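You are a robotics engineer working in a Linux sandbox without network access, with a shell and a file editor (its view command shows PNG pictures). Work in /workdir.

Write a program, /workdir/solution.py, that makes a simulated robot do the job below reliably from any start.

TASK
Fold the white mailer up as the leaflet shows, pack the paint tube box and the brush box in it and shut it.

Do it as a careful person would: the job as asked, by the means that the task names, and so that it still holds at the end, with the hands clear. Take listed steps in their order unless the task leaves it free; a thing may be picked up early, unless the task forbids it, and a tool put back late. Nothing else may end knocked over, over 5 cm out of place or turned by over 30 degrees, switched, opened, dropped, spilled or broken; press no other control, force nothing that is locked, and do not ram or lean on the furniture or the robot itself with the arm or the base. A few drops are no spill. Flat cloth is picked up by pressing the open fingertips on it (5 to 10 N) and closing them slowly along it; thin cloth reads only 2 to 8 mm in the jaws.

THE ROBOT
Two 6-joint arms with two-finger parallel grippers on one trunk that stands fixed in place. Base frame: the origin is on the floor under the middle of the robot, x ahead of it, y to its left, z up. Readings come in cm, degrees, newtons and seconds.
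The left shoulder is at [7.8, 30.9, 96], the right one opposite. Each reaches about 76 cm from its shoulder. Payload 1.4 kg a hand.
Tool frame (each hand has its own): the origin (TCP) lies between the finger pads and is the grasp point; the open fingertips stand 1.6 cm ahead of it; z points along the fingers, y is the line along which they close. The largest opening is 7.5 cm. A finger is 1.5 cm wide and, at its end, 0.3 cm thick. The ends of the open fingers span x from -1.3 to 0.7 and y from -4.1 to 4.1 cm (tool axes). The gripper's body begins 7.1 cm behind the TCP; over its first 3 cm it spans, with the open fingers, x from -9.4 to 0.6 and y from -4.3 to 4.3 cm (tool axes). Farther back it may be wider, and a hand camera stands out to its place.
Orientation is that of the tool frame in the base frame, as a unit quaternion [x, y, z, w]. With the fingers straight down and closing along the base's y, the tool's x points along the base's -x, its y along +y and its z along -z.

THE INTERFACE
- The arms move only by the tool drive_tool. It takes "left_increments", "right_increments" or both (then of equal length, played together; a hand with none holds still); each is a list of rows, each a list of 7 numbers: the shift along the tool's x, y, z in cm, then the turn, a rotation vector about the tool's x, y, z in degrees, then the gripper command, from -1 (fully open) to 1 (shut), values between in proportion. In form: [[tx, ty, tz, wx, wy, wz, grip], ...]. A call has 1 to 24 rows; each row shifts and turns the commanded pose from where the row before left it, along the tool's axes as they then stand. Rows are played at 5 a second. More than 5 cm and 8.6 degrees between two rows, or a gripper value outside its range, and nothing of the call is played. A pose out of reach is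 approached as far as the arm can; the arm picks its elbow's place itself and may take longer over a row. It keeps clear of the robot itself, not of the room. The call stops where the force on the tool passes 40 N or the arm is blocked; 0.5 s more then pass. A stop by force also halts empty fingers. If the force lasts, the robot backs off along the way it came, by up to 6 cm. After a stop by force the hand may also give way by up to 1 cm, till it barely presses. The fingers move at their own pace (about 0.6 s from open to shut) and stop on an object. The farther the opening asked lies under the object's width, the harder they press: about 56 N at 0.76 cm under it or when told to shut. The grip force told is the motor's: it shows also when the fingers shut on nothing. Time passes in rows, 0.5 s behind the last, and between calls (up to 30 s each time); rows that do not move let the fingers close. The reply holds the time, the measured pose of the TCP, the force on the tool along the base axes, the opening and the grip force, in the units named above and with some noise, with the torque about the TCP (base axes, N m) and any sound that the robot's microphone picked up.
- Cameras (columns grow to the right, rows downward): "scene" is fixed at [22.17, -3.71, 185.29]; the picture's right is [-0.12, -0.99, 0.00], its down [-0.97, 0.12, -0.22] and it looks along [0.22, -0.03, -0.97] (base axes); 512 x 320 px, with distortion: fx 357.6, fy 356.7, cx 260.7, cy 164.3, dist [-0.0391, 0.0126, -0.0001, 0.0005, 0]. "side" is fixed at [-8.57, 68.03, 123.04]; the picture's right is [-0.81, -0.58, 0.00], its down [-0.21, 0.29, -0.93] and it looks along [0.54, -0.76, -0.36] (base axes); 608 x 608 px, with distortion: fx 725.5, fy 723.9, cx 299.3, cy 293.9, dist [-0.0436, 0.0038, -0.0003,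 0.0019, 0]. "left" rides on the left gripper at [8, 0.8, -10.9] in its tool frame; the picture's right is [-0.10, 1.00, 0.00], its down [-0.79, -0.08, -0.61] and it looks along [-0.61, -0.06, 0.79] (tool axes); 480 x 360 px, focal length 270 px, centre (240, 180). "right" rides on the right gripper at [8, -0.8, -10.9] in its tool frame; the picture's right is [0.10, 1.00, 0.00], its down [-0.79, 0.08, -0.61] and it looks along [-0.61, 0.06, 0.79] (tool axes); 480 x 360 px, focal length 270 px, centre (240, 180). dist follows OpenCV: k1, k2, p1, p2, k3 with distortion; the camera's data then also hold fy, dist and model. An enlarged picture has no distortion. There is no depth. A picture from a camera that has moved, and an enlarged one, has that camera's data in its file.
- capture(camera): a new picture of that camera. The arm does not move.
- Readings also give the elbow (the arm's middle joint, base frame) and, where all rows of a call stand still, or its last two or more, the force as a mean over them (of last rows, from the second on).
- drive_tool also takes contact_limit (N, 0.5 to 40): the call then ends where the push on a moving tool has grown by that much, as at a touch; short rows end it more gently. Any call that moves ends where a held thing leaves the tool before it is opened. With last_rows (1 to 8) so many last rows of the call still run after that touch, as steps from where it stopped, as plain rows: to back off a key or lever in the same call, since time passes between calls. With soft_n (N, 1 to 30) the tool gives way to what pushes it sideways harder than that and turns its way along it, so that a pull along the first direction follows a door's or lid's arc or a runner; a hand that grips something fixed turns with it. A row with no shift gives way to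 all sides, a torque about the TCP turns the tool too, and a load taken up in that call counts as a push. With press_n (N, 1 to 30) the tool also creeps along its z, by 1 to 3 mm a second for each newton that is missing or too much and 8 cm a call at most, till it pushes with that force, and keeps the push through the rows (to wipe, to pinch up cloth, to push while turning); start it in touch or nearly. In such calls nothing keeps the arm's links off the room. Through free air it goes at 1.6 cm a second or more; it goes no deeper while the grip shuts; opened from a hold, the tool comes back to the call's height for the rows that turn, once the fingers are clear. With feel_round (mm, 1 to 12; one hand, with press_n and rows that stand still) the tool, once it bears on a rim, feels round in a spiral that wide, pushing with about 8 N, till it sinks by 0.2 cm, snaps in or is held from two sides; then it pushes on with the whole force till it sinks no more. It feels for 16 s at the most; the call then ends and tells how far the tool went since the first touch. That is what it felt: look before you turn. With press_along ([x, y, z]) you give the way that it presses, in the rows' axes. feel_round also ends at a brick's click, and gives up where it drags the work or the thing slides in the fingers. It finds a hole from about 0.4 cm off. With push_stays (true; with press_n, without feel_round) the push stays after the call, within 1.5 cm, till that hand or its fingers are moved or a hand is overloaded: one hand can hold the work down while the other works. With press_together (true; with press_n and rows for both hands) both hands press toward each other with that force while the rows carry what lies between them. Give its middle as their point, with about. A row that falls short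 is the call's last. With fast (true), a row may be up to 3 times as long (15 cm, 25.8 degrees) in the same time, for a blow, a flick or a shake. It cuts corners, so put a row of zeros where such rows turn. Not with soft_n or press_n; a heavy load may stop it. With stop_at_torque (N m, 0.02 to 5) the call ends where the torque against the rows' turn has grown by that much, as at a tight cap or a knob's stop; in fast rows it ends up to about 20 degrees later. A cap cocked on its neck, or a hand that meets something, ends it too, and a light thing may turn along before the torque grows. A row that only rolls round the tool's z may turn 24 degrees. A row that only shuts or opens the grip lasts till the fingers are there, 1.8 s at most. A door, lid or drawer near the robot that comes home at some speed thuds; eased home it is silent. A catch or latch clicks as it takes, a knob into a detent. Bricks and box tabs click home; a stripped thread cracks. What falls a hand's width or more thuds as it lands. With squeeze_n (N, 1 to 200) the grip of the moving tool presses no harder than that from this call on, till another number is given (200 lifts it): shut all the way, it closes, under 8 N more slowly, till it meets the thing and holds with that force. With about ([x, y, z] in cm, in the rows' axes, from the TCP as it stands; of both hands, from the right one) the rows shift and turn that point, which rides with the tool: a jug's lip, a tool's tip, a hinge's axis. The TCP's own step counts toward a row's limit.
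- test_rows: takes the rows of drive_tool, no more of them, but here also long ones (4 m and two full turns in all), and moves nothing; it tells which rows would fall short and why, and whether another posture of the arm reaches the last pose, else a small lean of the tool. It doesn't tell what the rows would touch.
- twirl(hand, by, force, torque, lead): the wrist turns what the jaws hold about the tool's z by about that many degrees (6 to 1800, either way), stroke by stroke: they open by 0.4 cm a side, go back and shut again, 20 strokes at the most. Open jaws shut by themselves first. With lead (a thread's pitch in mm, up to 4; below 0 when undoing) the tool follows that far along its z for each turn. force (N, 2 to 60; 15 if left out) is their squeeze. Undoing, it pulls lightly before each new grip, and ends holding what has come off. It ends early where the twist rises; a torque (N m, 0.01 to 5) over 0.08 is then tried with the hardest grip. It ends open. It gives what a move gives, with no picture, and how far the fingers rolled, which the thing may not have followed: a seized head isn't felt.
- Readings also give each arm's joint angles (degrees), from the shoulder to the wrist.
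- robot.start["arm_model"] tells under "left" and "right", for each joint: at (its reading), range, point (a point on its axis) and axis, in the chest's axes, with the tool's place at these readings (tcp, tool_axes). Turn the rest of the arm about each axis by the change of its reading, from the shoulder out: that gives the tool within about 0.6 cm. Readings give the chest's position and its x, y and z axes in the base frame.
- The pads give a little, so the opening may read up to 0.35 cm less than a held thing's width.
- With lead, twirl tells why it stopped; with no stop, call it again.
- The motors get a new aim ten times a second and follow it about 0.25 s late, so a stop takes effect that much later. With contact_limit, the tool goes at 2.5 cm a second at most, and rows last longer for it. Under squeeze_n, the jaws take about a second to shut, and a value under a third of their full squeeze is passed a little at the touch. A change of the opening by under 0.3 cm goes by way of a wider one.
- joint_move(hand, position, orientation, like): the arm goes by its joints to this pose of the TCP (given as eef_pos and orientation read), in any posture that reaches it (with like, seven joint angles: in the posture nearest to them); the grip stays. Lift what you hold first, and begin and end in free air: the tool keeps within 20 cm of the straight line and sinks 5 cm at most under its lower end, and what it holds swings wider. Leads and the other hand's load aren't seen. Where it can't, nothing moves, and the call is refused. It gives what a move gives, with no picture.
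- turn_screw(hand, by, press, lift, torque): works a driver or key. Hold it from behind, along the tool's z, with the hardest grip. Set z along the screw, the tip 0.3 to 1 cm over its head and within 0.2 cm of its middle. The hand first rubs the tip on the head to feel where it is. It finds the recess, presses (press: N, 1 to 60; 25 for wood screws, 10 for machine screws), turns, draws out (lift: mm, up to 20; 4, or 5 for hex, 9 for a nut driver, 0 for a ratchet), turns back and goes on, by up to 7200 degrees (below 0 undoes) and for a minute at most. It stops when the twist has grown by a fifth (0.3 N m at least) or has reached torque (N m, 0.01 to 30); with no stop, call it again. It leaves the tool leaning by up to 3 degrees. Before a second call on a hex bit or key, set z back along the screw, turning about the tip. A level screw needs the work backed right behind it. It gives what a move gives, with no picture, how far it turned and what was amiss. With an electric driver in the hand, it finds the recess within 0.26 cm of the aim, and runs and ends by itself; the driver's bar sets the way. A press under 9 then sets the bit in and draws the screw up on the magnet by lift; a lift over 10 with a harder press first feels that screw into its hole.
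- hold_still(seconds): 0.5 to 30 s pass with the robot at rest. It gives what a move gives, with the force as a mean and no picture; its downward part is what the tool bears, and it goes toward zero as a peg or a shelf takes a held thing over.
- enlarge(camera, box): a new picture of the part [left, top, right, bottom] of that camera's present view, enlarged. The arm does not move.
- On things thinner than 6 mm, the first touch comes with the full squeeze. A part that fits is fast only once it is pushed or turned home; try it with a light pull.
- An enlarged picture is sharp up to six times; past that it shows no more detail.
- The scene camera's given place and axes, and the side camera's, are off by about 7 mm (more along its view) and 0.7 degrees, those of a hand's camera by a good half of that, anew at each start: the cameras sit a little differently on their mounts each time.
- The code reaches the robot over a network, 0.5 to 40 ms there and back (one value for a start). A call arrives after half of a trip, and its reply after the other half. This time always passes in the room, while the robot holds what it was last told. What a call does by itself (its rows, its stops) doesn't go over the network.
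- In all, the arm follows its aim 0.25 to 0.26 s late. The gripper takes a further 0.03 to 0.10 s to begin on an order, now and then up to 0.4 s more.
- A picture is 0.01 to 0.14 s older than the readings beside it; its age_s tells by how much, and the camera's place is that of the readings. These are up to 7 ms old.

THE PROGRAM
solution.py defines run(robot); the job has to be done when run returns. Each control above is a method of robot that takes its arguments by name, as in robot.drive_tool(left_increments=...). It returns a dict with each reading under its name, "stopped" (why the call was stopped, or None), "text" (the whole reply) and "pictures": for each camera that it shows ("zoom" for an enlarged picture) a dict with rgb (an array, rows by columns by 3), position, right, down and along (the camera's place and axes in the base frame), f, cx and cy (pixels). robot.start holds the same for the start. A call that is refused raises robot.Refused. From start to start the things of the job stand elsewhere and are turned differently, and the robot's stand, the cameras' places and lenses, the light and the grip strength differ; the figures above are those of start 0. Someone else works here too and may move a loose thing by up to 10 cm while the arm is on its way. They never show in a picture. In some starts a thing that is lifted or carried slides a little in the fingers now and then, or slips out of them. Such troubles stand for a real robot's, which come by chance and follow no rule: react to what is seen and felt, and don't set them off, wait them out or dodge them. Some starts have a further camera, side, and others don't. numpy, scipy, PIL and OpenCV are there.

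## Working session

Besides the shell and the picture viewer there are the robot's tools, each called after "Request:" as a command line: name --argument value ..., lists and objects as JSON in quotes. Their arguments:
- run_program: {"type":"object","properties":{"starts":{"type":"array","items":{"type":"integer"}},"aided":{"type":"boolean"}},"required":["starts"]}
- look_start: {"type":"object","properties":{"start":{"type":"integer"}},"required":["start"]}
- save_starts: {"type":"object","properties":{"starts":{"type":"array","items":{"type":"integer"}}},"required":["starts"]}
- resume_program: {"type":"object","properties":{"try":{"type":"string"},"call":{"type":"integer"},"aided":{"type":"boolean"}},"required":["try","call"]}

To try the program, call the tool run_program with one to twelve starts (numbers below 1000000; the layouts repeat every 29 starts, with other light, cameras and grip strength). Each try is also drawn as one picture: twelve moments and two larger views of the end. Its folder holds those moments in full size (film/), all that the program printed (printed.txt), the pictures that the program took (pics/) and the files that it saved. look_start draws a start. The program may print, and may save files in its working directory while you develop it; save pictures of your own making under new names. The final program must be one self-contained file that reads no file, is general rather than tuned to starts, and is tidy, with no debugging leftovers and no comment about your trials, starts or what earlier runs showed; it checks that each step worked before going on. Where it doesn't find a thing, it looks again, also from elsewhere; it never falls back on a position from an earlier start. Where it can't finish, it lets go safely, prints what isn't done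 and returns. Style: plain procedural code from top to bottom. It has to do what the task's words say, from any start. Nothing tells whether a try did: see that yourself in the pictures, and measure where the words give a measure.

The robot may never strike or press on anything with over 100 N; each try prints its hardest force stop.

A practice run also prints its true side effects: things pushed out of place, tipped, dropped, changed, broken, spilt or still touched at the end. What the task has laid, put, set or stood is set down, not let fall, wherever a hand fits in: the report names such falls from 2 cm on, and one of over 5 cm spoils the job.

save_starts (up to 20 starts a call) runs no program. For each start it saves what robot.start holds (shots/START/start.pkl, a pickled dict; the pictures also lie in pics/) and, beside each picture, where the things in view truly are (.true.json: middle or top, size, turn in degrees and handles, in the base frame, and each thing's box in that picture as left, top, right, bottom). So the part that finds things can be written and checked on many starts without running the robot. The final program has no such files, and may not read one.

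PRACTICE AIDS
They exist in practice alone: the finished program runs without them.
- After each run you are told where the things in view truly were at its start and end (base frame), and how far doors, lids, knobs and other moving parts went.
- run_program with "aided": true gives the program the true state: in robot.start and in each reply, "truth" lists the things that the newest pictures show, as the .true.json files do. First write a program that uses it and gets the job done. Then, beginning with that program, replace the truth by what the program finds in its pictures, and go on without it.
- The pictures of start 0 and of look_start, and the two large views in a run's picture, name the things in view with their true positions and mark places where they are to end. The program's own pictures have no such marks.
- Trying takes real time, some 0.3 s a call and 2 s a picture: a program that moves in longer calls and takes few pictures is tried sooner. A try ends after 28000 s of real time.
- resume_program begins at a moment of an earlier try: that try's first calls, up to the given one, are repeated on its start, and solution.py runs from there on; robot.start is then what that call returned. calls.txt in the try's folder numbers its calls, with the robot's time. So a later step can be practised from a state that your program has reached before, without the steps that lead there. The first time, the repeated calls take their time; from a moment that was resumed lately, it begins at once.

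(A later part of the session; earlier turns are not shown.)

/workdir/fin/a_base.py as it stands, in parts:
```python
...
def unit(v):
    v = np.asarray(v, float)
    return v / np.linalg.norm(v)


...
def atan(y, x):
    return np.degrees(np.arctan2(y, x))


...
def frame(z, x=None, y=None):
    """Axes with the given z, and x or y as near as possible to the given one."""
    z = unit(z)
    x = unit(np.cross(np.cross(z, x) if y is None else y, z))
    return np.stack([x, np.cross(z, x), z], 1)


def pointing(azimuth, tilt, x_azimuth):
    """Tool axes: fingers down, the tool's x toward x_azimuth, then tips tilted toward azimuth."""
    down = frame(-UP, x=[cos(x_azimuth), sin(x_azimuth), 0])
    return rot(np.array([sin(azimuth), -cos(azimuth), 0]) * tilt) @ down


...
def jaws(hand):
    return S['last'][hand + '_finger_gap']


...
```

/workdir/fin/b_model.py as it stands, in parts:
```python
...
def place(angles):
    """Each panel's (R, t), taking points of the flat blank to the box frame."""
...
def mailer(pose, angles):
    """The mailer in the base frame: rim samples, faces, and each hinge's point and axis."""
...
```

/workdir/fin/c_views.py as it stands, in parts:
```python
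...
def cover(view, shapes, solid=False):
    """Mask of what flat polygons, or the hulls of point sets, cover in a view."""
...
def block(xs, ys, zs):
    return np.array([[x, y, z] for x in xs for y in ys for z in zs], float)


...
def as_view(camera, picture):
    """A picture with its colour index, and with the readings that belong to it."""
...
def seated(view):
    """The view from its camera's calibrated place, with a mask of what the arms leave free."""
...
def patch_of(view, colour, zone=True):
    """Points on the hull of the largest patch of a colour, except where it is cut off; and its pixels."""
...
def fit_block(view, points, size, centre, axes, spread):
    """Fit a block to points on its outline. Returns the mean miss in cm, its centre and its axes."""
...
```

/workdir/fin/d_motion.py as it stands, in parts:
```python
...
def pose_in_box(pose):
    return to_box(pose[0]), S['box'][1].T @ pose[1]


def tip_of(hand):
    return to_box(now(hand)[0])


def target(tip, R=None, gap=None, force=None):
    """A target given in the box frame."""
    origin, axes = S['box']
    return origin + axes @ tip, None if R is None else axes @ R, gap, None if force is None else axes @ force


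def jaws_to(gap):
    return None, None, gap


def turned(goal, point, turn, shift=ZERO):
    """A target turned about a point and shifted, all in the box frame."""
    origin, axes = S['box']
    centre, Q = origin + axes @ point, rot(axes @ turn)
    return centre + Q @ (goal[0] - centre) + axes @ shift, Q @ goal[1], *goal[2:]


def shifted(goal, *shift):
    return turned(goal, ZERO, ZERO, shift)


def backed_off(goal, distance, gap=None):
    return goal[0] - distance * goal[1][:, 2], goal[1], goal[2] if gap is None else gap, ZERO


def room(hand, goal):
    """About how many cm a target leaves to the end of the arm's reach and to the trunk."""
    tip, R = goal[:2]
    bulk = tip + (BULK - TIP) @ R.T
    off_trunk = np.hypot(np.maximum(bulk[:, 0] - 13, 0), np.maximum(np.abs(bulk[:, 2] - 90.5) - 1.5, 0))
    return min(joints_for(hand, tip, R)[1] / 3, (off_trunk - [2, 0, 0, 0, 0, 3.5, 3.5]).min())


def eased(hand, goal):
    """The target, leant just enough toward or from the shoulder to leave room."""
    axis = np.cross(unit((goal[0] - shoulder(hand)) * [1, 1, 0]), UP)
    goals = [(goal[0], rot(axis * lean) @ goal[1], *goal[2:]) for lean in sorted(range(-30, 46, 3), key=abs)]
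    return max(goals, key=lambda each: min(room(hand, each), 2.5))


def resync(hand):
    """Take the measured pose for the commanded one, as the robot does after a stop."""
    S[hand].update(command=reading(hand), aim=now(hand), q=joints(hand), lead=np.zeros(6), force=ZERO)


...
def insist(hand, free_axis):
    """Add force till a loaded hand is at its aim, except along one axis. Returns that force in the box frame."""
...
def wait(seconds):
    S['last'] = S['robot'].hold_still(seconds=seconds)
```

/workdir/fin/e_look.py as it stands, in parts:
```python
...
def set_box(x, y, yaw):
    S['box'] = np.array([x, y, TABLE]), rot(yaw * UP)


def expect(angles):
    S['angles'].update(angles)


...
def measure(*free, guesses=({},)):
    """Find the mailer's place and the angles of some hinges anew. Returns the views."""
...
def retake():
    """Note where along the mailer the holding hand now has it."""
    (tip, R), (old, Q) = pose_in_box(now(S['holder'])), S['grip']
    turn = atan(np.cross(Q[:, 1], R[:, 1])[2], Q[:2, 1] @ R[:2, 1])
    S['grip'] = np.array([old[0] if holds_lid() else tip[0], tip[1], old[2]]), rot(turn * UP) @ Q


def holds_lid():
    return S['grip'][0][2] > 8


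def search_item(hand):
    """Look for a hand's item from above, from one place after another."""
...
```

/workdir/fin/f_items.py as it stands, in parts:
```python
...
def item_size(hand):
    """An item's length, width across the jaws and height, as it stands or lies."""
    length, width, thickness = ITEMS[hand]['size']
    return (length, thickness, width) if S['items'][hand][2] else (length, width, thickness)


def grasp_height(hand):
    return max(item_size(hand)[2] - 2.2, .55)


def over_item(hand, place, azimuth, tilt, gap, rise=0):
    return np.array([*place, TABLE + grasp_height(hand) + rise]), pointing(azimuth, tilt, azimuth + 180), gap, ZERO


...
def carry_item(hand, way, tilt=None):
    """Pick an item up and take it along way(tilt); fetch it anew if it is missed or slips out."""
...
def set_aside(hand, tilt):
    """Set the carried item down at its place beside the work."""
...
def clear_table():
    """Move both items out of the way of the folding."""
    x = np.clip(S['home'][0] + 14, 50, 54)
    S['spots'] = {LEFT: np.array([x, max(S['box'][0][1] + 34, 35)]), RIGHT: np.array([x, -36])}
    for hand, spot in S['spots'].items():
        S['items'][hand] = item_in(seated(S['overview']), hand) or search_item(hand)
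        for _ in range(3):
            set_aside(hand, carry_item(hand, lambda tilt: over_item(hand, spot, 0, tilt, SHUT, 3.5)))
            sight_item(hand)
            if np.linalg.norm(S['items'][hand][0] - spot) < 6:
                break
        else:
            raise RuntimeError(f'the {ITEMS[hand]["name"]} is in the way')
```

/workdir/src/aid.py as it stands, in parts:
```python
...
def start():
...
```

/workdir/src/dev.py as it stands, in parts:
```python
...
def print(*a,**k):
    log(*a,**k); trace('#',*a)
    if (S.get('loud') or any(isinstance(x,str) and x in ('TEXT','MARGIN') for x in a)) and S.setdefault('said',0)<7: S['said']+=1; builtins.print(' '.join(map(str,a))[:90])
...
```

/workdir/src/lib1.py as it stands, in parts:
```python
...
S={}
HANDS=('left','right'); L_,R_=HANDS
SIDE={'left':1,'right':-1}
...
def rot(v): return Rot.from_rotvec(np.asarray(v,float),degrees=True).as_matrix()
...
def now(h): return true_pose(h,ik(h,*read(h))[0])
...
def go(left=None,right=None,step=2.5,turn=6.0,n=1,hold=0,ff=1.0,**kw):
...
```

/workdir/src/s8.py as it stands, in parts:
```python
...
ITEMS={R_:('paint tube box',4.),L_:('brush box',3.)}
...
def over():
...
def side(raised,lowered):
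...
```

```bash
cd /workdir; sed -i "s/max(S\['box'\]\[0\]\[1\] + 34, 35)/max(S['home'][1] + 34, 35)/" fin/f_items.py; cat > fin/g_walls.py <<'E'
# ---------------------------------------------------------------- places and hand poses on the mailer
# s is 1 for the left side and -1 for the right. One hand holds the mailer, the other works on it.

FRONT, BACK = -1, 1
WALLS = {FRONT: 'front', BACK: 'back'}


def roles():
    """The holding hand's side, that hand, and the working hand."""
    return S['side'], *HANDS[::S['side']]


def shut(goal):
    return goal[0], goal[1], SHUT, goal[3]


def pushing(goal, force):
    return *goal[:3], S['box'][1] @ force


def wall_up(wall, angle):
    return np.array([wall * cos(angle), 0, sin(angle)])


def wall_swing(wall, angle):
    return np.array([-wall * sin(angle), 0, cos(angle)])


def on_wall(wall, height, angle, v, outside=0):
    return [wall * 4.4, v, HALF] + height * wall_up(wall, angle) - outside * wall_swing(wall, angle)


def on_panel(panel, u, v, inside=0, **angles):
    R, t = place({**S['angles'], **angles})[panel]
    return R @ [u, v, inside] + t


def panel_axes(panel, **angles):
    return place({**S['angles'], **angles})[panel][0].T


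def flank(s, lean, ahead):
    """Tool axes that close across the box, with the fingers leant inward from side s, and ahead."""
    return pointing(-90 * s, lean, 180) @ rot([0, -ahead, 0])


def flat_on(outward, up, lean, flip=1):
    """Tool axes with the fingers in a panel's plane, coming from above and leant from outward."""
    outward, up = np.array(outward, float), np.array(up, float)
    return frame(-sin(lean) * outward - cos(lean) * up, x=flip * (cos(lean) * outward - sin(lean) * up))


def held(rise=0, force=ZERO):
    """The holding hand's target where it took hold of the mailer."""
    return shifted(target(*S['grip'], SHUT, force), 0, 0, rise)


# ---------------------------------------------------------------- back wall and lid

def pad(s, v, w, lean=8, ahead=-3, yaw=15, gap=3):
    """The hand on side s with its inner finger at a place by the flat blank's side edge."""
    R = rot(-s * yaw * UP) @ flank(s, lean, ahead)
    return target([2.6, v * s, w] - s * R[:, 1] * gap / 2 + .6 * R[:, 0], R, gap, ZERO)


def ease(s, *goals):
    return min(4, *(room(HANDS[::s][0], goal) for goal in goals))


def scoop(squeeze):
    """Squeeze the blank between both hands, lift one side edge and slide that hand's jaws on to it."""
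    def pads(v, w, inward=0, down=0):
        return {hand: pushing(pad(t, v, w + .021 * max(0, ahead[hand]), ahead=ahead[hand]), [0, -inward * t, -down])
                for hand, t in SIDE.items()}

    for _ in range(3):
        S['side'] = max((1, -1), key=lambda s: .01 * s * (S['box'][0][1] - 2) + ease(
            s, pad(s, 19.5, 4), pad(s, 19, 0), pad(s, 18.5, 1.8, 8, 30), pad(s, 14.8, .6, 50, 30, 0)))
        s, holder, worker = roles()
        ahead = {holder: -3, worker: max(range(-15, 31, 3), key=lambda a: -.001 * abs(a + 3) + ease(
            -s, pad(-s, 19.5, 4, ahead=a), pad(-s, 19, 0, ahead=a)))}
        go(pads(19.5, 4), step=3.5, turn=8)
        before = S['box'][0]
        measure()
        if np.linalg.norm(S['box'][0] - before) < 1.5:
            break
    go(pads(19.3, .6))
    go(pads(19.1, .02), step=.3, rows=2)
    go(pads(19.1, .02, 0, 1.5), rows=2)
    go(pads(18.55, .02, squeeze, 1), rows=4)
    go({holder: [pushing(pad(s, 18.45, 1.8, *angles), [0, -squeeze * s, 0])
                 for angles in ((8, -3, 15), (8, 30, 15), (50, 30, 0))]}, step=.6, turn=8)
    go({holder: [pushing(pad(s, v, w, 50, 30, 0), [0, -s, 0]) for v, w in ((16, 1.2), (14.8, .6))]}, step=.6)
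    closing = [pad(s, 14.8, .6, 50, 30, 0, gap) for gap in (2.4, 1.8, 1.2, .6, .3)]
    go({holder: closing[:-1] + [shut(closing[-1])]}, rows=2, hold=2)
    go({worker: [pads(19.5, 2)[worker], eased(worker, pads(16, 8)[worker])]})
    if jaws(holder) < .1:
        go({holder: [pad(s, 14.8, 1.5, 50, 30, 0), pad(s, 17, 6, 50, 30, 0)]})
        return False
    expect({holder + ' inner': 22, holder + ' top': 16})
    measure()
    S['grip'] = pose_in_box(now(holder))
    return True


def floor_pin(s, w, force=ZERO):
    return target([-1.8, -6 * s, w], force=force)


def raise_back_off_table():
    """Take the blank by a side and tilt it against the table, so that back wall and lid stay raised a little."""
    for squeeze in (2.5, 3.3, 2, 4, 2.5, 3.3, 2):
        if not scoop(squeeze):
            continue
        s, holder, worker = roles()
        x = S['home'][0]
        set_box(max(29.8, min(x - 2, max(38, x - 7.5))), 2 * s, 0)
        go({holder: held(.2)})
        tilts = [turned(held(), [4.4, 0, 0], [0, a, 0], [0, 0, -.3 * a / 45]) for a in np.linspace(0, 45, 5)]
        go({holder: tilts}, hold=8)
        go({holder: tilts[::-1]})
        go({worker: target([-1.8, -7 * s, 8], pointing(90 * s, 40, -90 * s), 4, ZERO)})
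        expect({'back': 11})
        measure('back')
        kept = jaws(holder) > .1
        if kept:
            go({worker: [floor_pin(s, 3), floor_pin(s, .8)]})
            go({worker: floor_pin(s, .25, [0, 0, -10])}, rows=4)
        loose = backed_off(held(.5), 0, 3)
        go({holder: loose}, rows=3)
        go({holder: [shifted(loose, 0, 5.5 * s, .3), shifted(loose, 0, 6 * s, 6)]})
        expect({holder + ' inner': 11, holder + ' top': 5})
        if kept:
            return
    raise RuntimeError('the flat mailer cannot be taken up')


def under_lid(s, angle, height, v, gap, lean, ahead=0, lift=0, drop=0):
    """The hand on side s with its lower finger under the lid, which lies in line with the back wall."""
    R = frame(flank(s, lean, ahead)[:, 2], y=-s * wall_swing(BACK, angle))
    below = HALF + (6.73 - v) * .83 * cos(angle) + drop
    return target(on_wall(BACK, height, angle, v * s, below) - s * R[:, 1] * gap / 2, R, gap,
                  lift * wall_swing(BACK, angle))


def lid_at(wall, lid, force=ZERO, rise=0):
    """The holding hand on the lid, with back wall and lid at these angles to the table."""
    goal = turned(held(0, force), [4.4, 0, 5.02], [0, 90 - lid, 0])
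    return shifted(goal, *(on_wall(BACK, 4.87, wall, 0) - [4.4, 0, 5.02 - rise]))


def hold_down(wall=88, lid=88, newtons=14, inward=0):
    return lid_at(wall, lid, [-newtons * cos(wall), -inward * S['side'], -newtons])


def take_lid():
    """With the floor pinned, lift the lid upright from below and take hold of it."""
    s, holder, worker = roles()

    def lifting(angle, gap, lift=0, drop=0):
        return under_lid(s, angle, 14.7, 5.3, gap, 50, 15 * max(0, 1 - (angle - 10) / 40), lift, drop)

    expect({'back': 14})
    for _ in range(4):
        go({holder: shifted(lifting(S['angles']['back'] - 4, 5), 0, 7 * s, 6)})
        measure('back')
        low = max(10, S['angles']['back'] - 4)
        go({holder: [shifted(lifting(low, 5, 0, .3), 0, 5 * s, 0), lifting(low, 5, 0, .3)]})
        go({holder: [lifting(a, max(3, 5 - .07 * (a - low)), 1.5) for a in np.linspace(low, 88, 10)]})
        closing = [under_lid(s, 90, 11.2, 1.5, gap, 55, lift=1.5) for gap in (3, 2, 1, .3)]
        go({holder: [under_lid(s, 90, 13, 4, 3, 52, lift=1.5), closing[0]]}, step=.7)
        go({holder: closing[1:3] + [shut(closing[3])]}, rows=2, hold=2)
        S['grip'] = np.array([4.4, *tip_of(holder)[1:]]), pose_in_box(S[holder]['aim'])[1]
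        if jaws(holder) > .1 and S['box'][0][0] < 36:
            go({holder: lid_at(62, 62)})
            go({worker: floor_pin(s, 1.6)}, rows=3)
            set_box(36.5, 2 * s, 0)
            go({holder: lid_at(62, 62, rise=.3), worker: floor_pin(s, 1.6)}, step=1.5)
            go({holder: lid_at(62, 62), worker: floor_pin(s, .25, [0, 0, -10])}, rows=5)
            go({holder: lid_at(90, 90, [-1.5, 0, 0])})
        if jaws(holder) > .1:
            S['holder'] = holder
            expect({'back': 88})
            measure()
            return
        go({holder: [under_lid(s, 60, 11.2, 1.5, 1, 55), under_lid(s, 40, 12, 14, 1, 55)]})
        expect({'back': 30})
        measure('back', guesses=[{'back': a} for a in (30, 14, 46)])
    raise RuntimeError('the lid cannot be raised')


def retake_lid():
    """Let the upright lid go and take it anew where it belongs."""
    s, holder, _ = roles()
    for _ in range(3):
        loose = (*now(holder), 3.5, ZERO)
        go({holder: (None, None, None, ZERO)}, rows=2)
        if jaws(holder) > .1:
            go({holder: loose}, rows=3)
        else:
            go({holder: [backed_off(loose, 7, SHUT), backed_off(loose, 7, 6)]})
        S['holder'] = None
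        measure('back', 'lid')
        wall = S['angles']['back']
        S['grip'] = np.array([4.4, 1.5 * s, 11.2]), pose_in_box(under_lid(s, 90, 11.2, 1.5, 0, 55))[1]
        goal = lid_at(wall, np.clip(wall + S['angles']['lid'], 70, 105))
        go({holder: (*goal[:2], None, ZERO)}, rows=3)
        go({holder: [backed_off(goal, 0, 1.5), goal]}, rows=2, hold=1)
        if jaws(holder) > .1:
            S['holder'] = holder
            return
    raise RuntimeError('the lid cannot be held')


def hold_slid():
    holder = roles()[1]
    return jaws(holder) < .1 or abs(now(holder)[0][2] - S[holder]['aim'][0][2]) > .8


def set_station(s, least):
    """Plan the mailer to stand on the holding hand's side, where the working hand has room."""
    set_box(max(np.clip(S['home'][0] + 8, least, 42), S['home'][0] - 5.5), 9 * s, 10 * s)


def crease_back():
    """Fold the back wall far over, so that it stays upright, and take the mailer to its working place."""
    s, holder, worker = roles()
    go({holder: lid_at(90, 90, [-2, 0, -7])}, rows=3)
    go({worker: [floor_pin(s, 1), target([-3, -12 * s, 8]),
                 target([-2, -20 * s, 14], pointing(90 * s, 40, -90 * s), OPEN)]})
    for wall, lid in ((110, 105), (130, 120), (150, 128), (168, 130)):
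        force = (3 + (wall - 110) * .06) * wall_swing(BACK, wall) - (6 - (wall - 110) * .08) * wall_up(BACK, wall)
        go({holder: lid_at(wall, lid, force)}, rows=5)
    go({holder: (None, None, None, S[holder]['force'] - 2.5 * UP)}, rows=3)
    wait(30)
    go({holder: [lid_at(130, 110), lid_at(95, 92)]}, rows=3)
    expect({'back': 85, 'lid': 0})
    for _ in range(3):
        go({holder: lid_at(90, 90, rise=1.5)})
        set_station(s, 38.5)
        station = S['box'][0]
        go({holder: [lid_at(90, 90, rise=1.5), lid_at(88, 88)],
            worker: target([-2, -18 * s, 11], pointing(90 * s, 42, -90 * s))})
        retake_lid()
        if np.linalg.norm(S['box'][0] - station) < 3 and S['angles']['back'] > 70:
            return
    raise RuntimeError('the back wall does not stay up')


# ---------------------------------------------------------------- front wall

def at_front(s, angle, gap, inside=0, height=3):
    return target(on_wall(FRONT, height, angle, 3 * s, -inside), flat_on([0, s, 0], wall_up(FRONT, angle), 42),
                  gap, ZERO)


def take_front():
    """Lift the mailer so that the front wall hangs free, pinch it and bend it upright once."""
    s, holder, worker = roles()
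    for _ in range(4):
        wall = np.clip(S['angles']['back'] - 5, 70, 84)
        wide = at_front(-s, 45, 6, 1.5)
        go({holder: [lid_at(88, 88), lid_at(wall, wall - 6, rise=3.3)],
            worker: [shifted(wide, 0, -14 * s, 8), shifted(wide, 0, -12 * s, .5)]})
        go({worker: wide}, step=1.3)
        go({holder: [lid_at(wall, wall - 6, rise=z) for z in (2, 1, 0)] + [hold_down(newtons=3)],
            worker: [at_front(-s, 45, 5, 1), at_front(-s, 45, 3.5, .4), at_front(-s, 45, 1.5),
                     shut(at_front(-s, 45, .3))]}, rows=3, hold=3)
        if jaws(worker) > .1 and not hold_slid():
            go({holder: hold_down(), worker: [shut(at_front(-s, a, .3)) for a in (55, 65, 75, 85, 95, 100)]})
            go({worker: [shut(at_front(-s, 75, .3)), at_front(-s, 65, 3), at_front(-s, 65, 3, 0, 8)]}, rows=3)
            expect({'front': 41, 'back': 82})
            measure('front', 'back')
            return
        loose = at_front(-s, 45, 4)
        go({worker: [loose, shifted(loose, -1, -12 * s, 1), shifted(loose, 0, -14 * s, 8)]})
        retake_lid()
    raise RuntimeError('the front wall cannot be taken')


def behind_front(s, angle, push=0):
    """Shut fingers against the outside of the front wall."""
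    if angle < 78:
        tip = on_wall(FRONT, 4.87, angle, 3 * s, .5) - 1.1 * wall_up(FRONT, 78)
    else:
        tip = on_wall(FRONT, 3.9, angle, 3 * s, .4)
    return target(tip, flat_on([0, s, 0], wall_up(FRONT, 78), 32), SHUT, push * wall_swing(FRONT, max(angle - 8, 85)))


def crease_front():
    """Push the front wall far over, so that it stays upright."""
    s, holder, worker = roles()
    for _ in range(3):
        low, aim, push = S['angles']['front'], 90, 4
        go({holder: hold_down(), worker: [shifted(behind_front(-s, low), -1.2, 0, z) for z in (4, 0)]})
        go({worker: [behind_front(-s, a, 3) for a in np.linspace(low, 90, 4)]}, rows=2)
        for _ in range(12):
            u, _, w = tip_of(worker)
            angle = atan(w - HALF, -4.4 - u) % 360 + 6
            push = np.clip(push + .1 * (aim - angle), 2, 12)
            if angle > 143 or push > 9.5:
                break
            aim = min(angle + 15, 154)
            go({worker: behind_front(-s, aim, push)}, rows=2)
        wait(10)
        go({worker: [behind_front(-s, 130, 3), behind_front(-s, 100, 1), behind_front(-s, 70),
                     shifted(behind_front(-s, 70), 0, -3 * s, 5)]}, rows=3)
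        expect({'front': 86, 'back': 88, 'left front ear': -10, 'right front ear': -10})
        measure('front', 'back', guesses=[{'front': a} for a in (86, 65, 45)])
        if S['angles']['front'] > 72:
            return
    raise RuntimeError('the front wall does not stay up')


E
cat > fin/h_sides.py <<'E'
# ---------------------------------------------------------------- ears and side walls

def fold_flap(hand, hinge, outward, inward, up, lean, flip, push, lead=0, low=0, radius=2.6):
    """Sweep a flap round its upright hinge with one finger, then pinch it flat against its panel.

    The flap sticks out along outward and is folded toward inward. At first the hand is turned ahead by
    lead degrees and goes lower by low. Returns whether two layers of card were pinched.
    """
    outward, inward, up = np.array([outward, inward, up], float)
    R = flat_on(outward, up, lean, flip)

    def finger(out, round_, gap, force=0, early=0, back=0):
        tip = hinge + out * outward + (round_ - gap / 2) * inward - back * R[:, 2] - early * low * up
        return target(tip, rot(np.cross(inward, up) * lead * early) @ R, gap, force * along(out, round_))

    def along(out, round_):
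        return unit(out * inward - round_ * outward)

    go({hand: [finger(radius, -2, 0, 0, 1, 6), finger(radius, -2, 0, 0, 1)]}, turn=8)
    go({hand: [finger(radius, -.3, 0, push, 1), finger(.9 * radius, .43 * radius, 0, push, 1),
               finger(.6 * radius, .78 * radius, 0, push, 1)]}, rows=2)
    opening = [finger(1.3, 2.2, .55 * min(k + 1, 8), push, max(0, 1 - (k + 1) / 8)) for k in range(9)]
    go({hand: [(*goal[:2], .55 * k, goal[3]) for k, goal in enumerate(opening)]})
    for out, round_, gap in ((1.3, 2.2, 4.4), (.4, 2.5, 3.8), (-.8, 2.6, 2.8)):
        if out < 1:
            go({hand: finger(out, round_, gap, push)}, rows=3)
        push = np.clip(push + insist(hand, up) @ along(out, round_), .5, 4.5)
    go({hand: [finger(-1.7, 2.6, 2.7, .6 * push), finger(-2.6, 2.5, 2.55), finger(-2.6, 1.6, 1.7),
               finger(-2.6, .8, .9), shut(finger(-2.6, .6, .6))]}, rows=2, hold=2)
    pinched = jaws(hand) > .33
    go({hand: [finger(-2.6, 1.7, 1.7), finger(-2.6, 2.7, 2.7), finger(-.6, 2.9, 2.9), finger(1, 2.8, 3.3),
               finger(3, 2.6, 4.4, back=5)]}, rows=2)
    return pinched


def fold_ear(wall):
    s, _, worker = roles()
    ear = f'{worker} {WALLS[wall]} ear'
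    for _ in range(5):
        angle = S['angles'][WALLS[wall]]
        manner = (48, 1, 1.6, 18, 1, 2.9) if wall == FRONT else (42, -1, 1.1)
        pinched = fold_flap(worker, on_wall(wall, 2.5, angle, -8 * s), [0, -s, 0], wall_swing(wall, angle),
                            wall_up(wall, angle), *manner)
        measure(ear, 'front', 'back', guesses=[{ear: a} for a in ((92,) if pinched else (20, 55, 92))])
        if S['angles'][ear] > 75:
            return
    raise RuntimeError(f'the {ear} does not stay in')


def fold_ears():
    s, holder, worker = roles()
    if holds_lid():
        go({holder: hold_down()})
    fold_ear(FRONT)
    plan = {worker: [target([-2, 18 * -s, 12]), target([2, 18 * -s, 10], flank(-s, 45, 0))]}
    if holds_lid():
        plan[holder] = hold_down(88, 84)
        expect({'back': 88})
    go(plan, turn=8)
    fold_ear(BACK)


def at_side(s, v, w, lean, gap, force=ZERO, ahead=39, u=.2):
    """The hand on side s with its inner finger at a place by the side wall."""
    R = flank(s, lean, ahead)
    return target([u, v * s, w] + s * R[:, 1] * gap / 2, R, gap, force)


def roll_side(hand):
    """From under its edge, raise a side wall, roll its inner part over the ears and push the tab home."""
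    s, tilt = SIDE[hand], -3 if holds_lid() else 0
    go({hand: [at_side(s, 8.3 + 8.3 * cos(a) + .45 * sin(a), HALF + 8.3 * sin(a) - .45 * cos(a), lean, 0, ahead=ahead)
               for a, lean, ahead in ((15, 50, 15), (30, 48, 20), (45, 42, 26), (60, 35, 33), (75, 25, 38),
                                      (90, 18, 39))]}, rows=2)
    go({hand: [at_side(s, 7.4, 8.1, 18, 2, [0, -2 * s, 0]), at_side(s, 5.8, 7.3, 18, 4, [0, -1.5 * s, -1]),
               at_side(s, 4.7, 5.6, 18, 5.1, [0, 0, -2])]}, rows=3)
    go({hand: [at_side(s, 4.6, 4, 12, 4.9, [0, 0, -2.5]), at_side(s, 5.1, 2.3, 0, 4.1, [0, .5 * s, -1])]}, rows=3)
    for k, (squeeze, push) in enumerate(((8, 10), (8, 14), (5, 10), (12, 18), (8, 14), (4, 10))):
        heard = go({hand: [at_side(s, 6.3, 2.3, tilt, 2.5), at_side(s, 7.1, 2.4, tilt / 3, 1.5),
                           shut(at_side(s, 7.5, 2.5, 2, .95))]}, rows=3, hold=2, squeeze_n=200)
        if k == 0 and jaws(hand) < .55:
            go({hand: [at_side(s, 6.3, 2.5, 0, 3), at_side(s, 6.3, 8, 10, 3), at_side(s, 14, 9, 35, 1, ahead=25)]},
               rows=3)
            return False
        if jaws(hand) < 1.15 and 'click' not in heard:
            S['box'] = target([0, tip_of(hand)[1] - 7.95 * s, 0], np.eye(3))[:2]
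            retake()
            heard = go({hand: shut(at_side(s, 7.5, 1.5, 0, .95, [0, 0, -push]))}, rows=4, hold=2, squeeze_n=squeeze)
        w = tip_of(hand)[2]
        heard += go({hand: shut(at_side(s, 7.5, min(w, 2.5), 0, .95))}, rows=3)
        if 'click' not in heard:
            heard = go({hand: [at_side(s, 6.9, w, 0, 1.9), at_side(s, 6.3, 2.3, tilt, 3)]},
                       rows=3, hold=10, squeeze_n=200)
        if 'click' in heard:
            expect({f'{hand} {name}': angle for name, angle in
                    (('outer', 90), ('top', 82), ('inner', 98), ('front ear', 90), ('back ear', 90))})
            return True
    raise RuntimeError(f'the {hand} side wall does not click home')


def fold_side():
    """Lift the mailer to get a finger under the working hand's side wall, set it down and roll that wall."""
    s, holder, worker = roles()
    for _ in range(3):
        if holds_lid():
            lifted = [lid_at(88, 88), turned(lid_at(80, 76, rise=2.7), [0, 0, 2.7], [-4 * s, 0, 0])]
        else:
            lifted = turned(held(2.2), [0, 7.5 * s, 2.2], [-1.5 * s, 0, 0])
        go({holder: lifted, worker: [at_side(-s, 20.5, w, 50, 0, ahead=15) for w in (8, .7)]}, turn=8)
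        go({worker: at_side(-s, 16.6, .7, 50, 0, ahead=15)}, step=1)
        go({holder: hold_down(88, 88, 3) if holds_lid() else held(0, -3 * UP)}, hold=1)
        if hold_slid():
            retake_lid() if holds_lid() else retake_side()
        go({holder: anchored()}, rows=3)
        expect({worker + ' outer': 5, worker + ' top': 5, worker + ' inner': 8 if worker + ' inner' in S['angles'] else 4})
        measure('front', 'back')
        go({holder: anchored()}, rows=2)
        if roll_side(worker):
            return
    raise RuntimeError(f'the {worker} side wall cannot be rolled in')


def anchored():
    return hold_down(89, 88, 16, 1) if holds_lid() else held(0, [0, -1.5 * S['side'], -13])


def pinch_side(hand, w=2):
    """From astride a finished side wall, take hold of it."""
    s = SIDE[hand]
    go({hand: [at_side(s, 7.1, w, 0, 1.8), at_side(s, 7.1, 1.8, 2, 1.8, ahead=48, u=1.3),
               shut(at_side(s, 7.5, 1.8, 3, .95, ahead=48, u=1.3))]}, rows=3, hold=4, squeeze_n=30)


def retake_side():
    """Let the held side wall go and take it anew where it belongs."""
    s, holder, _ = roles()
    for _ in range(3):
        tip, R = now(holder)
        go({holder: (tip, R, 1.9, ZERO)}, rows=3, squeeze_n=200)
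        go({holder: (np.array([*tip[:2], TABLE + 8]), R)})
        S['holder'] = None
        measure()
        go({holder: at_side(s, 7.1, 8, 0, 1.8)})
        pinch_side(holder)
        S['grip'] = tip_of(holder), pose_in_box(S[holder]['aim'])[1]
        if jaws(holder) > .55 and not hold_slid():
            S['holder'] = holder
            return
    raise RuntimeError('the side wall cannot be held')


def change_hands():
    """The working hand takes the finished side wall, and moves the mailer over to its own side."""
    s, holder, worker = roles()
    pinch_side(worker)
    go({holder: lid_at(88, 88)}, rows=2)
    go({holder: jaws_to(3)}, rows=2)
    go({holder: [backed_off(lid_at(88, 88), 10, 3), target([-2, 19 * s, 12], flat_on([0, s, 0], UP, 48))]})
    S['holder'] = None
    measure('front', 'back')
    S.update(side=-s, holder=worker, grip=(tip_of(worker), pose_in_box(S[worker]['aim'])[1]))
    s, holder, worker = roles()
    for _ in range(3):
        go({holder: held(1.2)})
        set_station(s, 41)
        go({holder: [held(1.2), held(0, -8 * UP)], worker: target([-2, -19 * s, 12])})
        if jaws(holder) > .55:
            measure()
            return
        retake_side()
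    raise RuntimeError('the mailer slips from the hand')


# ---------------------------------------------------------------- packing

def free_tray():
    """Set the finished tray down between the hands and let go of it."""
    s, holder, worker = roles()
    go({worker: [at_side(-s, 7.1, 1.8, 0, 1.8), at_side(-s, 7.1, 8, 0, 1.8), at_side(-s, 20, 12, 15, 3)]},
       rows=3, squeeze_n=200)
    go({holder: held(1)})
    set_box(max(40, S['home'][0] - 6), 0, 0)
    go({holder: [held(1), held(0, -UP)]})
    loose, S['holder'] = backed_off(held(), 0, 1.9), None
    go({holder: loose}, rows=3, squeeze_n=200)
    go({holder: [shifted(loose, 0, 0, 7), at_side(s, 20, 12, 15, 3)]})
    measure()


def in_tray(views, hand):
    """Whether a hand's item shows in the tray, and nowhere outside it."""
    space = block((-4.7, 4.7), (-7.8, 7.8), (0, 4.9)) @ S['box'][1].T + S['box'][0]
    near = block((-9, 9), (-14, 14), (0, 6)) @ S['box'][1].T + S['box'][0]
    inside = outside = 0
    for view in views:
        patch = cv2.morphologyEx(view[ITEMS[hand]['colour']].astype(np.uint8), cv2.MORPH_OPEN, np.ones((3, 3)))
        within = cover(view, [space], solid=True)
        inside += (patch * within).sum()
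        outside += (patch * (1 - within) * cover(view, [near], solid=True)).sum()
    return inside > 100 + 15 * outside


def offset_in_hand(view, hand):
    """How far the held item's middle lies from the fingers' end, in the box frame."""
    tip, R = now(hand)
    axes, size = R @ pointing(0, 24, 180).T, item_size(hand)
    points = patch_of(seated(view), ITEMS[hand]['colour'])[0]
    centre = tip + axes[:, 2] * (size[2] / 2 - grasp_height(hand))
    if len(points) > 12:
        centre = fit_block(view, points, size, centre, axes, np.array([1, .15, .4, 2, 6, 2]))[1]
    return (centre - tip) @ S['box'][1]


def pack(hand, u, tilt):
    """Set a hand's item down across the tray at u, tilted away from the lid by some degrees."""
    s = SIDE[hand]

    def over_tray(v, rise, gap=SHUT, force=ZERO):
        w = grasp_height(hand) + .3 + rise
        return target([u - sin(tilt) * w / 2, v * s, w], rot([0, -tilt, 0]) @ pointing(-90 * s, 24, 90 * s), gap, force)

    for _ in range(3):
        carry_item(hand, lambda _: [over_tray(22, 4.5), over_tray(15, 7.5), over_tray(0, 7.5)], 24)
        view = measure()[1 + HANDS.index(hand)]
        v, gap = np.clip(-s * offset_in_hand(view, hand)[1], -2.5, 2.5), item_size(hand)[1] + .8
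        go({hand: [over_tray(v, 6), over_tray(v, .6)]}, step=1.5)
        go({hand: over_tray(v, 0, SHUT, -1.5 * UP)}, rows=3)
        go({hand: over_tray(v, .1, gap)}, rows=4, squeeze_n=200)
        S['carrier'] = None
        go({hand: [over_tray(v, 7, gap), over_tray(16, 9, gap)]}, step=2)
        if in_tray(measure(), hand):
            return
        S['items'][hand] = search_item(hand)
    raise RuntimeError(f'the {ITEMS[hand]["name"]} is not in the mailer')


def pack_items():
    free_tray()
    pack(LEFT, 1.5, 8)
    pack(RIGHT, -1.3, 0)


E
cat > fin/i_lid.py <<'E'
# ---------------------------------------------------------------- wings, tuck flap and lid

def at_lid_top(hand, gap, force=ZERO):
    s = SIDE[hand]
    return target(on_panel('lid', 16.3, s), flat_on([0, s, 0], panel_axes('lid')[0], 32), gap, force)


def on_rim(out=0, up=0, newtons=0, gap=1.1):
    """The left hand on top of the left side wall."""
    return at_side(1, 7.85 + out - (gap - 1.1) / 2, 5.2 + up, 35, gap, -newtons * UP, ahead=20, u=-1)


def fold_wings():
    """One hand holds the lid by its top while the other folds a wing in."""
    expect({'lid': 3})
    for worker, holder in ((RIGHT, LEFT), (LEFT, RIGHT)):
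        s, wing = SIDE[worker], worker + ' wing'
        for _ in range(3):
            go({holder: [shifted(at_lid_top(holder, 5), 0, -8 * s, 8), backed_off(at_lid_top(holder, 5), 7)],
                worker: target([5, 17 * s, 14], flat_on([0, s, 0], UP, 62), SHUT, ZERO)}, turn=8)
            measure('lid', 'back')
            go({holder: at_lid_top(holder, 5)})
            go({holder: [at_lid_top(holder, 2), shut(at_lid_top(holder, .3))]}, rows=3, hold=1)
            if jaws(holder) > .1:
                break
            go({holder: backed_off(at_lid_top(holder, SHUT), 7)})
        else:
            raise RuntimeError('the lid cannot be held')
        go({holder: shut(at_lid_top(holder, .3, [0, 1.5 * s, -11]))}, rows=2)
        for _ in range(5):
            measure('lid', 'back', wing)
            up, _, inward = panel_axes('lid')
            pinched = fold_flap(worker, on_panel('lid', 13.6, 7.27 * s), [0, s, 0], inward, up, 65, 1, 1.8)
            measure(wing, 'lid', guesses=[{wing: a} for a in ((98,) if pinched else (20, 55))])
            if pinched and S['angles'][wing] > 80:
                break
        else:
            raise RuntimeError(f'the {wing} does not stay in')
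        go({holder: shut(at_lid_top(holder, .3))}, rows=2)
        if worker == LEFT:
            set_box(max(40.5, S['home'][0] - 7.5), 7, -7)
            go({worker: on_rim(9, 9), holder: shut(at_lid_top(holder, .3))}, step=1)
        go({holder: [at_lid_top(holder, 4), backed_off(at_lid_top(holder, 4), 8)]}, rows=3)


def at_tuck(lid, tuck, gap=SHUT, newtons=0):
    up = panel_axes('tuck', lid=lid, tuck=tuck)[0]
    return target(on_panel('tuck', 20, -2, lid=lid, tuck=tuck), flat_on([0, -1, 0], up, 42), gap, -newtons * UP)


def fold_tuck():
    """With the tray held down by its rim, the right hand bends the tuck flap over."""
    go({LEFT: on_rim(3, 3), RIGHT: backed_off(at_tuck(3, 0, 5), 5)}, turn=8)
    measure('lid', 'back', 'left wing', 'right wing')
    for _ in range(3):
        lid, tuck = S['angles']['lid'], S['angles'].get('tuck', 0)
        go({LEFT: [on_rim(1.5, .4), on_rim(0, .4), on_rim(0, 0, 9)], RIGHT: at_tuck(lid, tuck, 5)}, rows=3)
        go({RIGHT: [at_tuck(lid, tuck, 2), at_tuck(lid, tuck)]}, rows=3, hold=1)
        go({RIGHT: [at_tuck(a, b, SHUT, newtons) for a, b, newtons in
                    ((-6, 25, 1), (-15, 50, 3), (-24, 75, 4), (-32, 100, 5), (-33, 112, 5.5))]}, rows=2, hold=2)
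        go({RIGHT: [at_tuck(-10, 80, SHUT, 2), at_tuck(28, 52), at_tuck(11, 54)]}, rows=3)
        loose = at_tuck(11, 54, 3)
        go({RIGHT: [loose, backed_off(loose, 6), shifted(backed_off(loose, 6), 0, -3, 3)]}, rows=3)
        expect({'lid': 10})
        measure('lid', 'tuck', 'back', guesses=[{'tuck': a} for a in (54, 28, 2)])
        if S['angles']['tuck'] > 35:
            return
    raise RuntimeError('the tuck flap does not stay bent')


def astride(point, slope, gap, force=ZERO):
    """The right hand with its front finger at a point and the other one gap farther back, up a slope."""
    R = flat_on([0, -1, 0], wall_swing(BACK, slope), 54)
    return target(point + gap / 2 * wall_up(BACK, slope) - .6 * R[:, 0], R, gap, force)


def fork(lid, tuck, below=2, down=0, ahead=0, loose=0):
    """The open right hand over the fold between lid and tuck flap, a finger on each, which keeps the flap bent."""
    front = on_panel('tuck', 20.6, 3, -HALF - loose, lid=lid, tuck=tuck)
    span = on_panel('lid', 17.8 - below, 3, -HALF - loose, lid=lid) - front
    up, _, inward = panel_axes('lid', lid=lid)
    return astride(front, max(-42, atan(span[2], span[0])), np.linalg.norm(span), ahead * inward - down * up)


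def forked():
    """The angles of lid and tuck flap that the right hand's fingers tell."""
    def slope(d):
        return atan(-d[0], d[2]) + np.degrees(HALF / np.hypot(d[0], d[2]))

    tip, R = pose_in_box(now(RIGHT))
    middle, half = tip + .6 * R[:, 0], R[:, 1] * np.sign(R[0, 1] + R[2, 1] / 2) * jaws(RIGHT) / 2
    lean = slope(middle + half - on_panel('lid', 9.3, 0))
    lid = lean + 90 - S['angles']['back']
    return lid, (slope(middle - half - on_panel('lid', 17.8, 0, lid=lid)) - lean) % 360


def on_lid(lid, slope, gap, ahead=0, down=0):
    """The right hand's rear finger on top of the lid."""
    return astride(on_panel('lid', 15.8, 2.5, -HALF, lid=lid) - gap * wall_up(BACK, slope), slope, gap,
                   [ahead, 0, -down])


def backstop(off=0, newtons=0):
    """The left hand behind the back wall, which keeps the tray from sliding."""
    R = rot(-6 * UP) @ flat_on([0, 1, 0], wall_up(BACK, 86), 40, -1)
    return target(on_panel('back', 9.3, 4.6) + [.55 + off, 0, -.9], R, SHUT, [-newtons, 0, 0])


def fork_upright_lid():
    """Take lid and tuck flap in the fork, then move the left hand from the rim to behind the tray."""
    lid, tuck = S['angles']['lid'], S['angles']['tuck']
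    loose = fork(lid + 3, tuck, 1.2, loose=.8)
    go({RIGHT: [shifted(loose, -.5, -3, 3.5), loose]}, turn=8)
    touching = fork(lid + 6, tuck, 1.3, .5)
    expect({'back': 91})
    go({RIGHT: [touching, fork(19, 70, 1.7, 2.2), fork(25, 85, 2, 3.7)]}, rows=3)
    go({LEFT: on_rim(0, .2, 0, 2.2)}, rows=3)
    go({LEFT: [on_rim(1.8, 1.6, 0, 2.2), shifted(backstop(2), -1.5, 10, 3), shifted(backstop(2), 0, 5, 1)]}, turn=8)
    expect({'lid': 20, 'tuck': 95})
    measure()
    go({LEFT: [backstop(1.5), backstop(.3)]})
    return 25, .8


def fork_sprung_lid():
    """Take a lid that has sprung half open in the fork again."""
    lid, tuck = S['angles']['lid'], S['angles']['tuck']
    loose = fork(lid, tuck, loose=.8)
    go({LEFT: [shifted(backstop(2), 0, 5, 1), backstop(1.5), backstop(.3)],
        RIGHT: [shifted(loose, -.5, -3, 3.5), loose]}, turn=8)
    go({LEFT: backstop(), RIGHT: [fork(lid, tuck, 2, 1), fork(lid - 3, max(tuck, 72), 2, 2.5, -1),
                                  fork(lid - 3, max(tuck, 88), 2, 4, -1.5)]}, rows=3)
    return lid - 3, -.7


def lower_lid(aim, ahead):
    """Lower the lid in the fork, with the tuck flap bent enough to pass inside the front wall."""
    down = 4.4
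    for k in range(10):
        lid, tuck = forked()
        if aim > 71 and tuck > 100:
            break
        ahead = np.clip(ahead + .1 * np.clip(aim - lid - 2, -12, 10), -2, 4)
        down = np.clip(down + .06 * np.clip(114 - tuck, -15, 12), 3, 8)
        aim = lid + (13 if tuck > 100 or k == 0 else 3)
        aim = 73 if aim > 67 else aim
        go({LEFT: backstop(.1), RIGHT: fork(aim, 104 if k else 98, 2, down, ahead)}, rows=3)
    go({RIGHT: [on_lid(73, 25, 3.3, 2, 4.5), on_lid(76, 4, 3.8, 1, 5), on_lid(80, 0, 5.6, 0, 5)]}, rows=3)
    go({RIGHT: on_lid(91, 0, 5.6, 0, 8)}, rows=4, hold=2)


def square_front():
    """With the lid held down, press the front wall against the tuck flap for a while, and let go."""
    go({LEFT: backstop(.1), RIGHT: [on_lid(91, 0, 6.2, 0, 7), on_lid(91, 18, 6.2, 0, 7)]}, rows=3)
    go({LEFT: [backstop(), backstop(0, 2), backstop(0, 4.5)],
        RIGHT: [on_lid(91, 20, 4.6, 1, 7), on_lid(91, 22, 3.5, 3, 7), on_lid(91, 24, 2.8, 5, 7)]}, rows=3, hold=2)
    wait(12)
    top = on_lid(91, 0, 5.6)
    go({LEFT: [backstop(.1), backstop(1.5), shifted(backstop(2), 0, 8, 8)],
        RIGHT: [on_lid(91, 14, 5.6, 0, 4), on_lid(91, 0, 5.6, 0, 2), shifted(top, 0, 0, 1)]}, rows=3)
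    go({RIGHT: [shifted(top, 0, -1, 6), shifted(top, 0, -8, 9)]}, rows=3)


def shut_lid():
    for attempt in range(4):
        lower_lid(*(fork_sprung_lid() if attempt else fork_upright_lid()))
        expect({'lid': 91, 'tuck': 89})
        measure()
        square_front()
        go({hand: target([0, 17 * s, 12.5], pointing(-90 * s, 40, 90 * s), OPEN, ZERO) for hand, s in SIDE.items()},
           turn=8)
        wait(20)
        measure('lid', 'tuck', 'front', guesses=[{'lid': lid, 'tuck': tuck} for lid, tuck in
                                                 ((91, 89), (75, 89), (55, 89), (55, 55), (55, 33), (35, 55))])
        if S['angles']['lid'] > 80:
            return
    raise RuntimeError('the lid does not stay shut')


# ---------------------------------------------------------------- the job

STEPS = (('find the mailer', calibrate),
         ('move the two boxes aside', clear_table),
         ('take up the mailer', raise_back_off_table),
         ('raise the lid', take_lid),
         ('fold the back wall', crease_back),
         ('raise the front wall', take_front),
         ('fold the front wall', crease_front),
         ('fold the first two ears', fold_ears),
         ('roll the first side wall', fold_side),
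         ('change hands', change_hands),
         ('fold the other two ears', fold_ears),
         ('roll the other side wall', fold_side),
         ('pack the two boxes', pack_items),
         ('fold the wings', fold_wings),
         ('fold the tuck flap', fold_tuck),
         ('shut the lid', shut_lid))


def let_go():
    """Set a carried item down, ease off, open the jaws and draw the hands back."""
    if S['carrier']:
        hand = S['carrier']
        go({hand: over_item(hand, S['spots'][hand], 0, 24, SHUT, 7.5)})
        set_aside(hand, 24)
    go({hand: (*now(hand), jaws(hand) + 1.5, ZERO) for hand in HANDS}, rows=4, squeeze_n=200)
    for hand in HANDS:
        tip, R = now(hand)
        go({hand: (tip - np.clip(90 - tip[2], 0, 10) * R[:, 2], R)})


def run(robot):
    S.clear()
    S.update(robot=robot, last=robot.start, angles={}, items={}, tints={}, holder=None, carrier=None)
    S['scene error'] = np.zeros(6)
    for hand in HANDS:
        S[hand] = {'errors': np.zeros(12), 'mount': ZERO, 'gap': OPEN}
        resync(hand)
    S['overview'] = as_view('scene', robot.start['pictures']['scene'])
    for k, (_, step) in enumerate(STEPS):
        try:
            step()
        except (RuntimeError, ValueError, robot.Refused) as trouble:
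            print(f'Stopped: {trouble}. Not done:', ', '.join(name for name, _ in STEPS[k:]))
            let_go()
            return
    print('The mailer is folded, packed and shut.')
E
cat fin/[a-i]_*.py > /tmp/final.py; python3 -m py_compile /tmp/final.py; wc /tmp/final.py; awk 'length>120' /tmp/final.py | wc -l; python3 -m pyflakes /tmp/final.py 2>&1 | head
```

```text
 1758 10792 80973 /tmp/final.py
3
python3.13: No module named pyflakes
```

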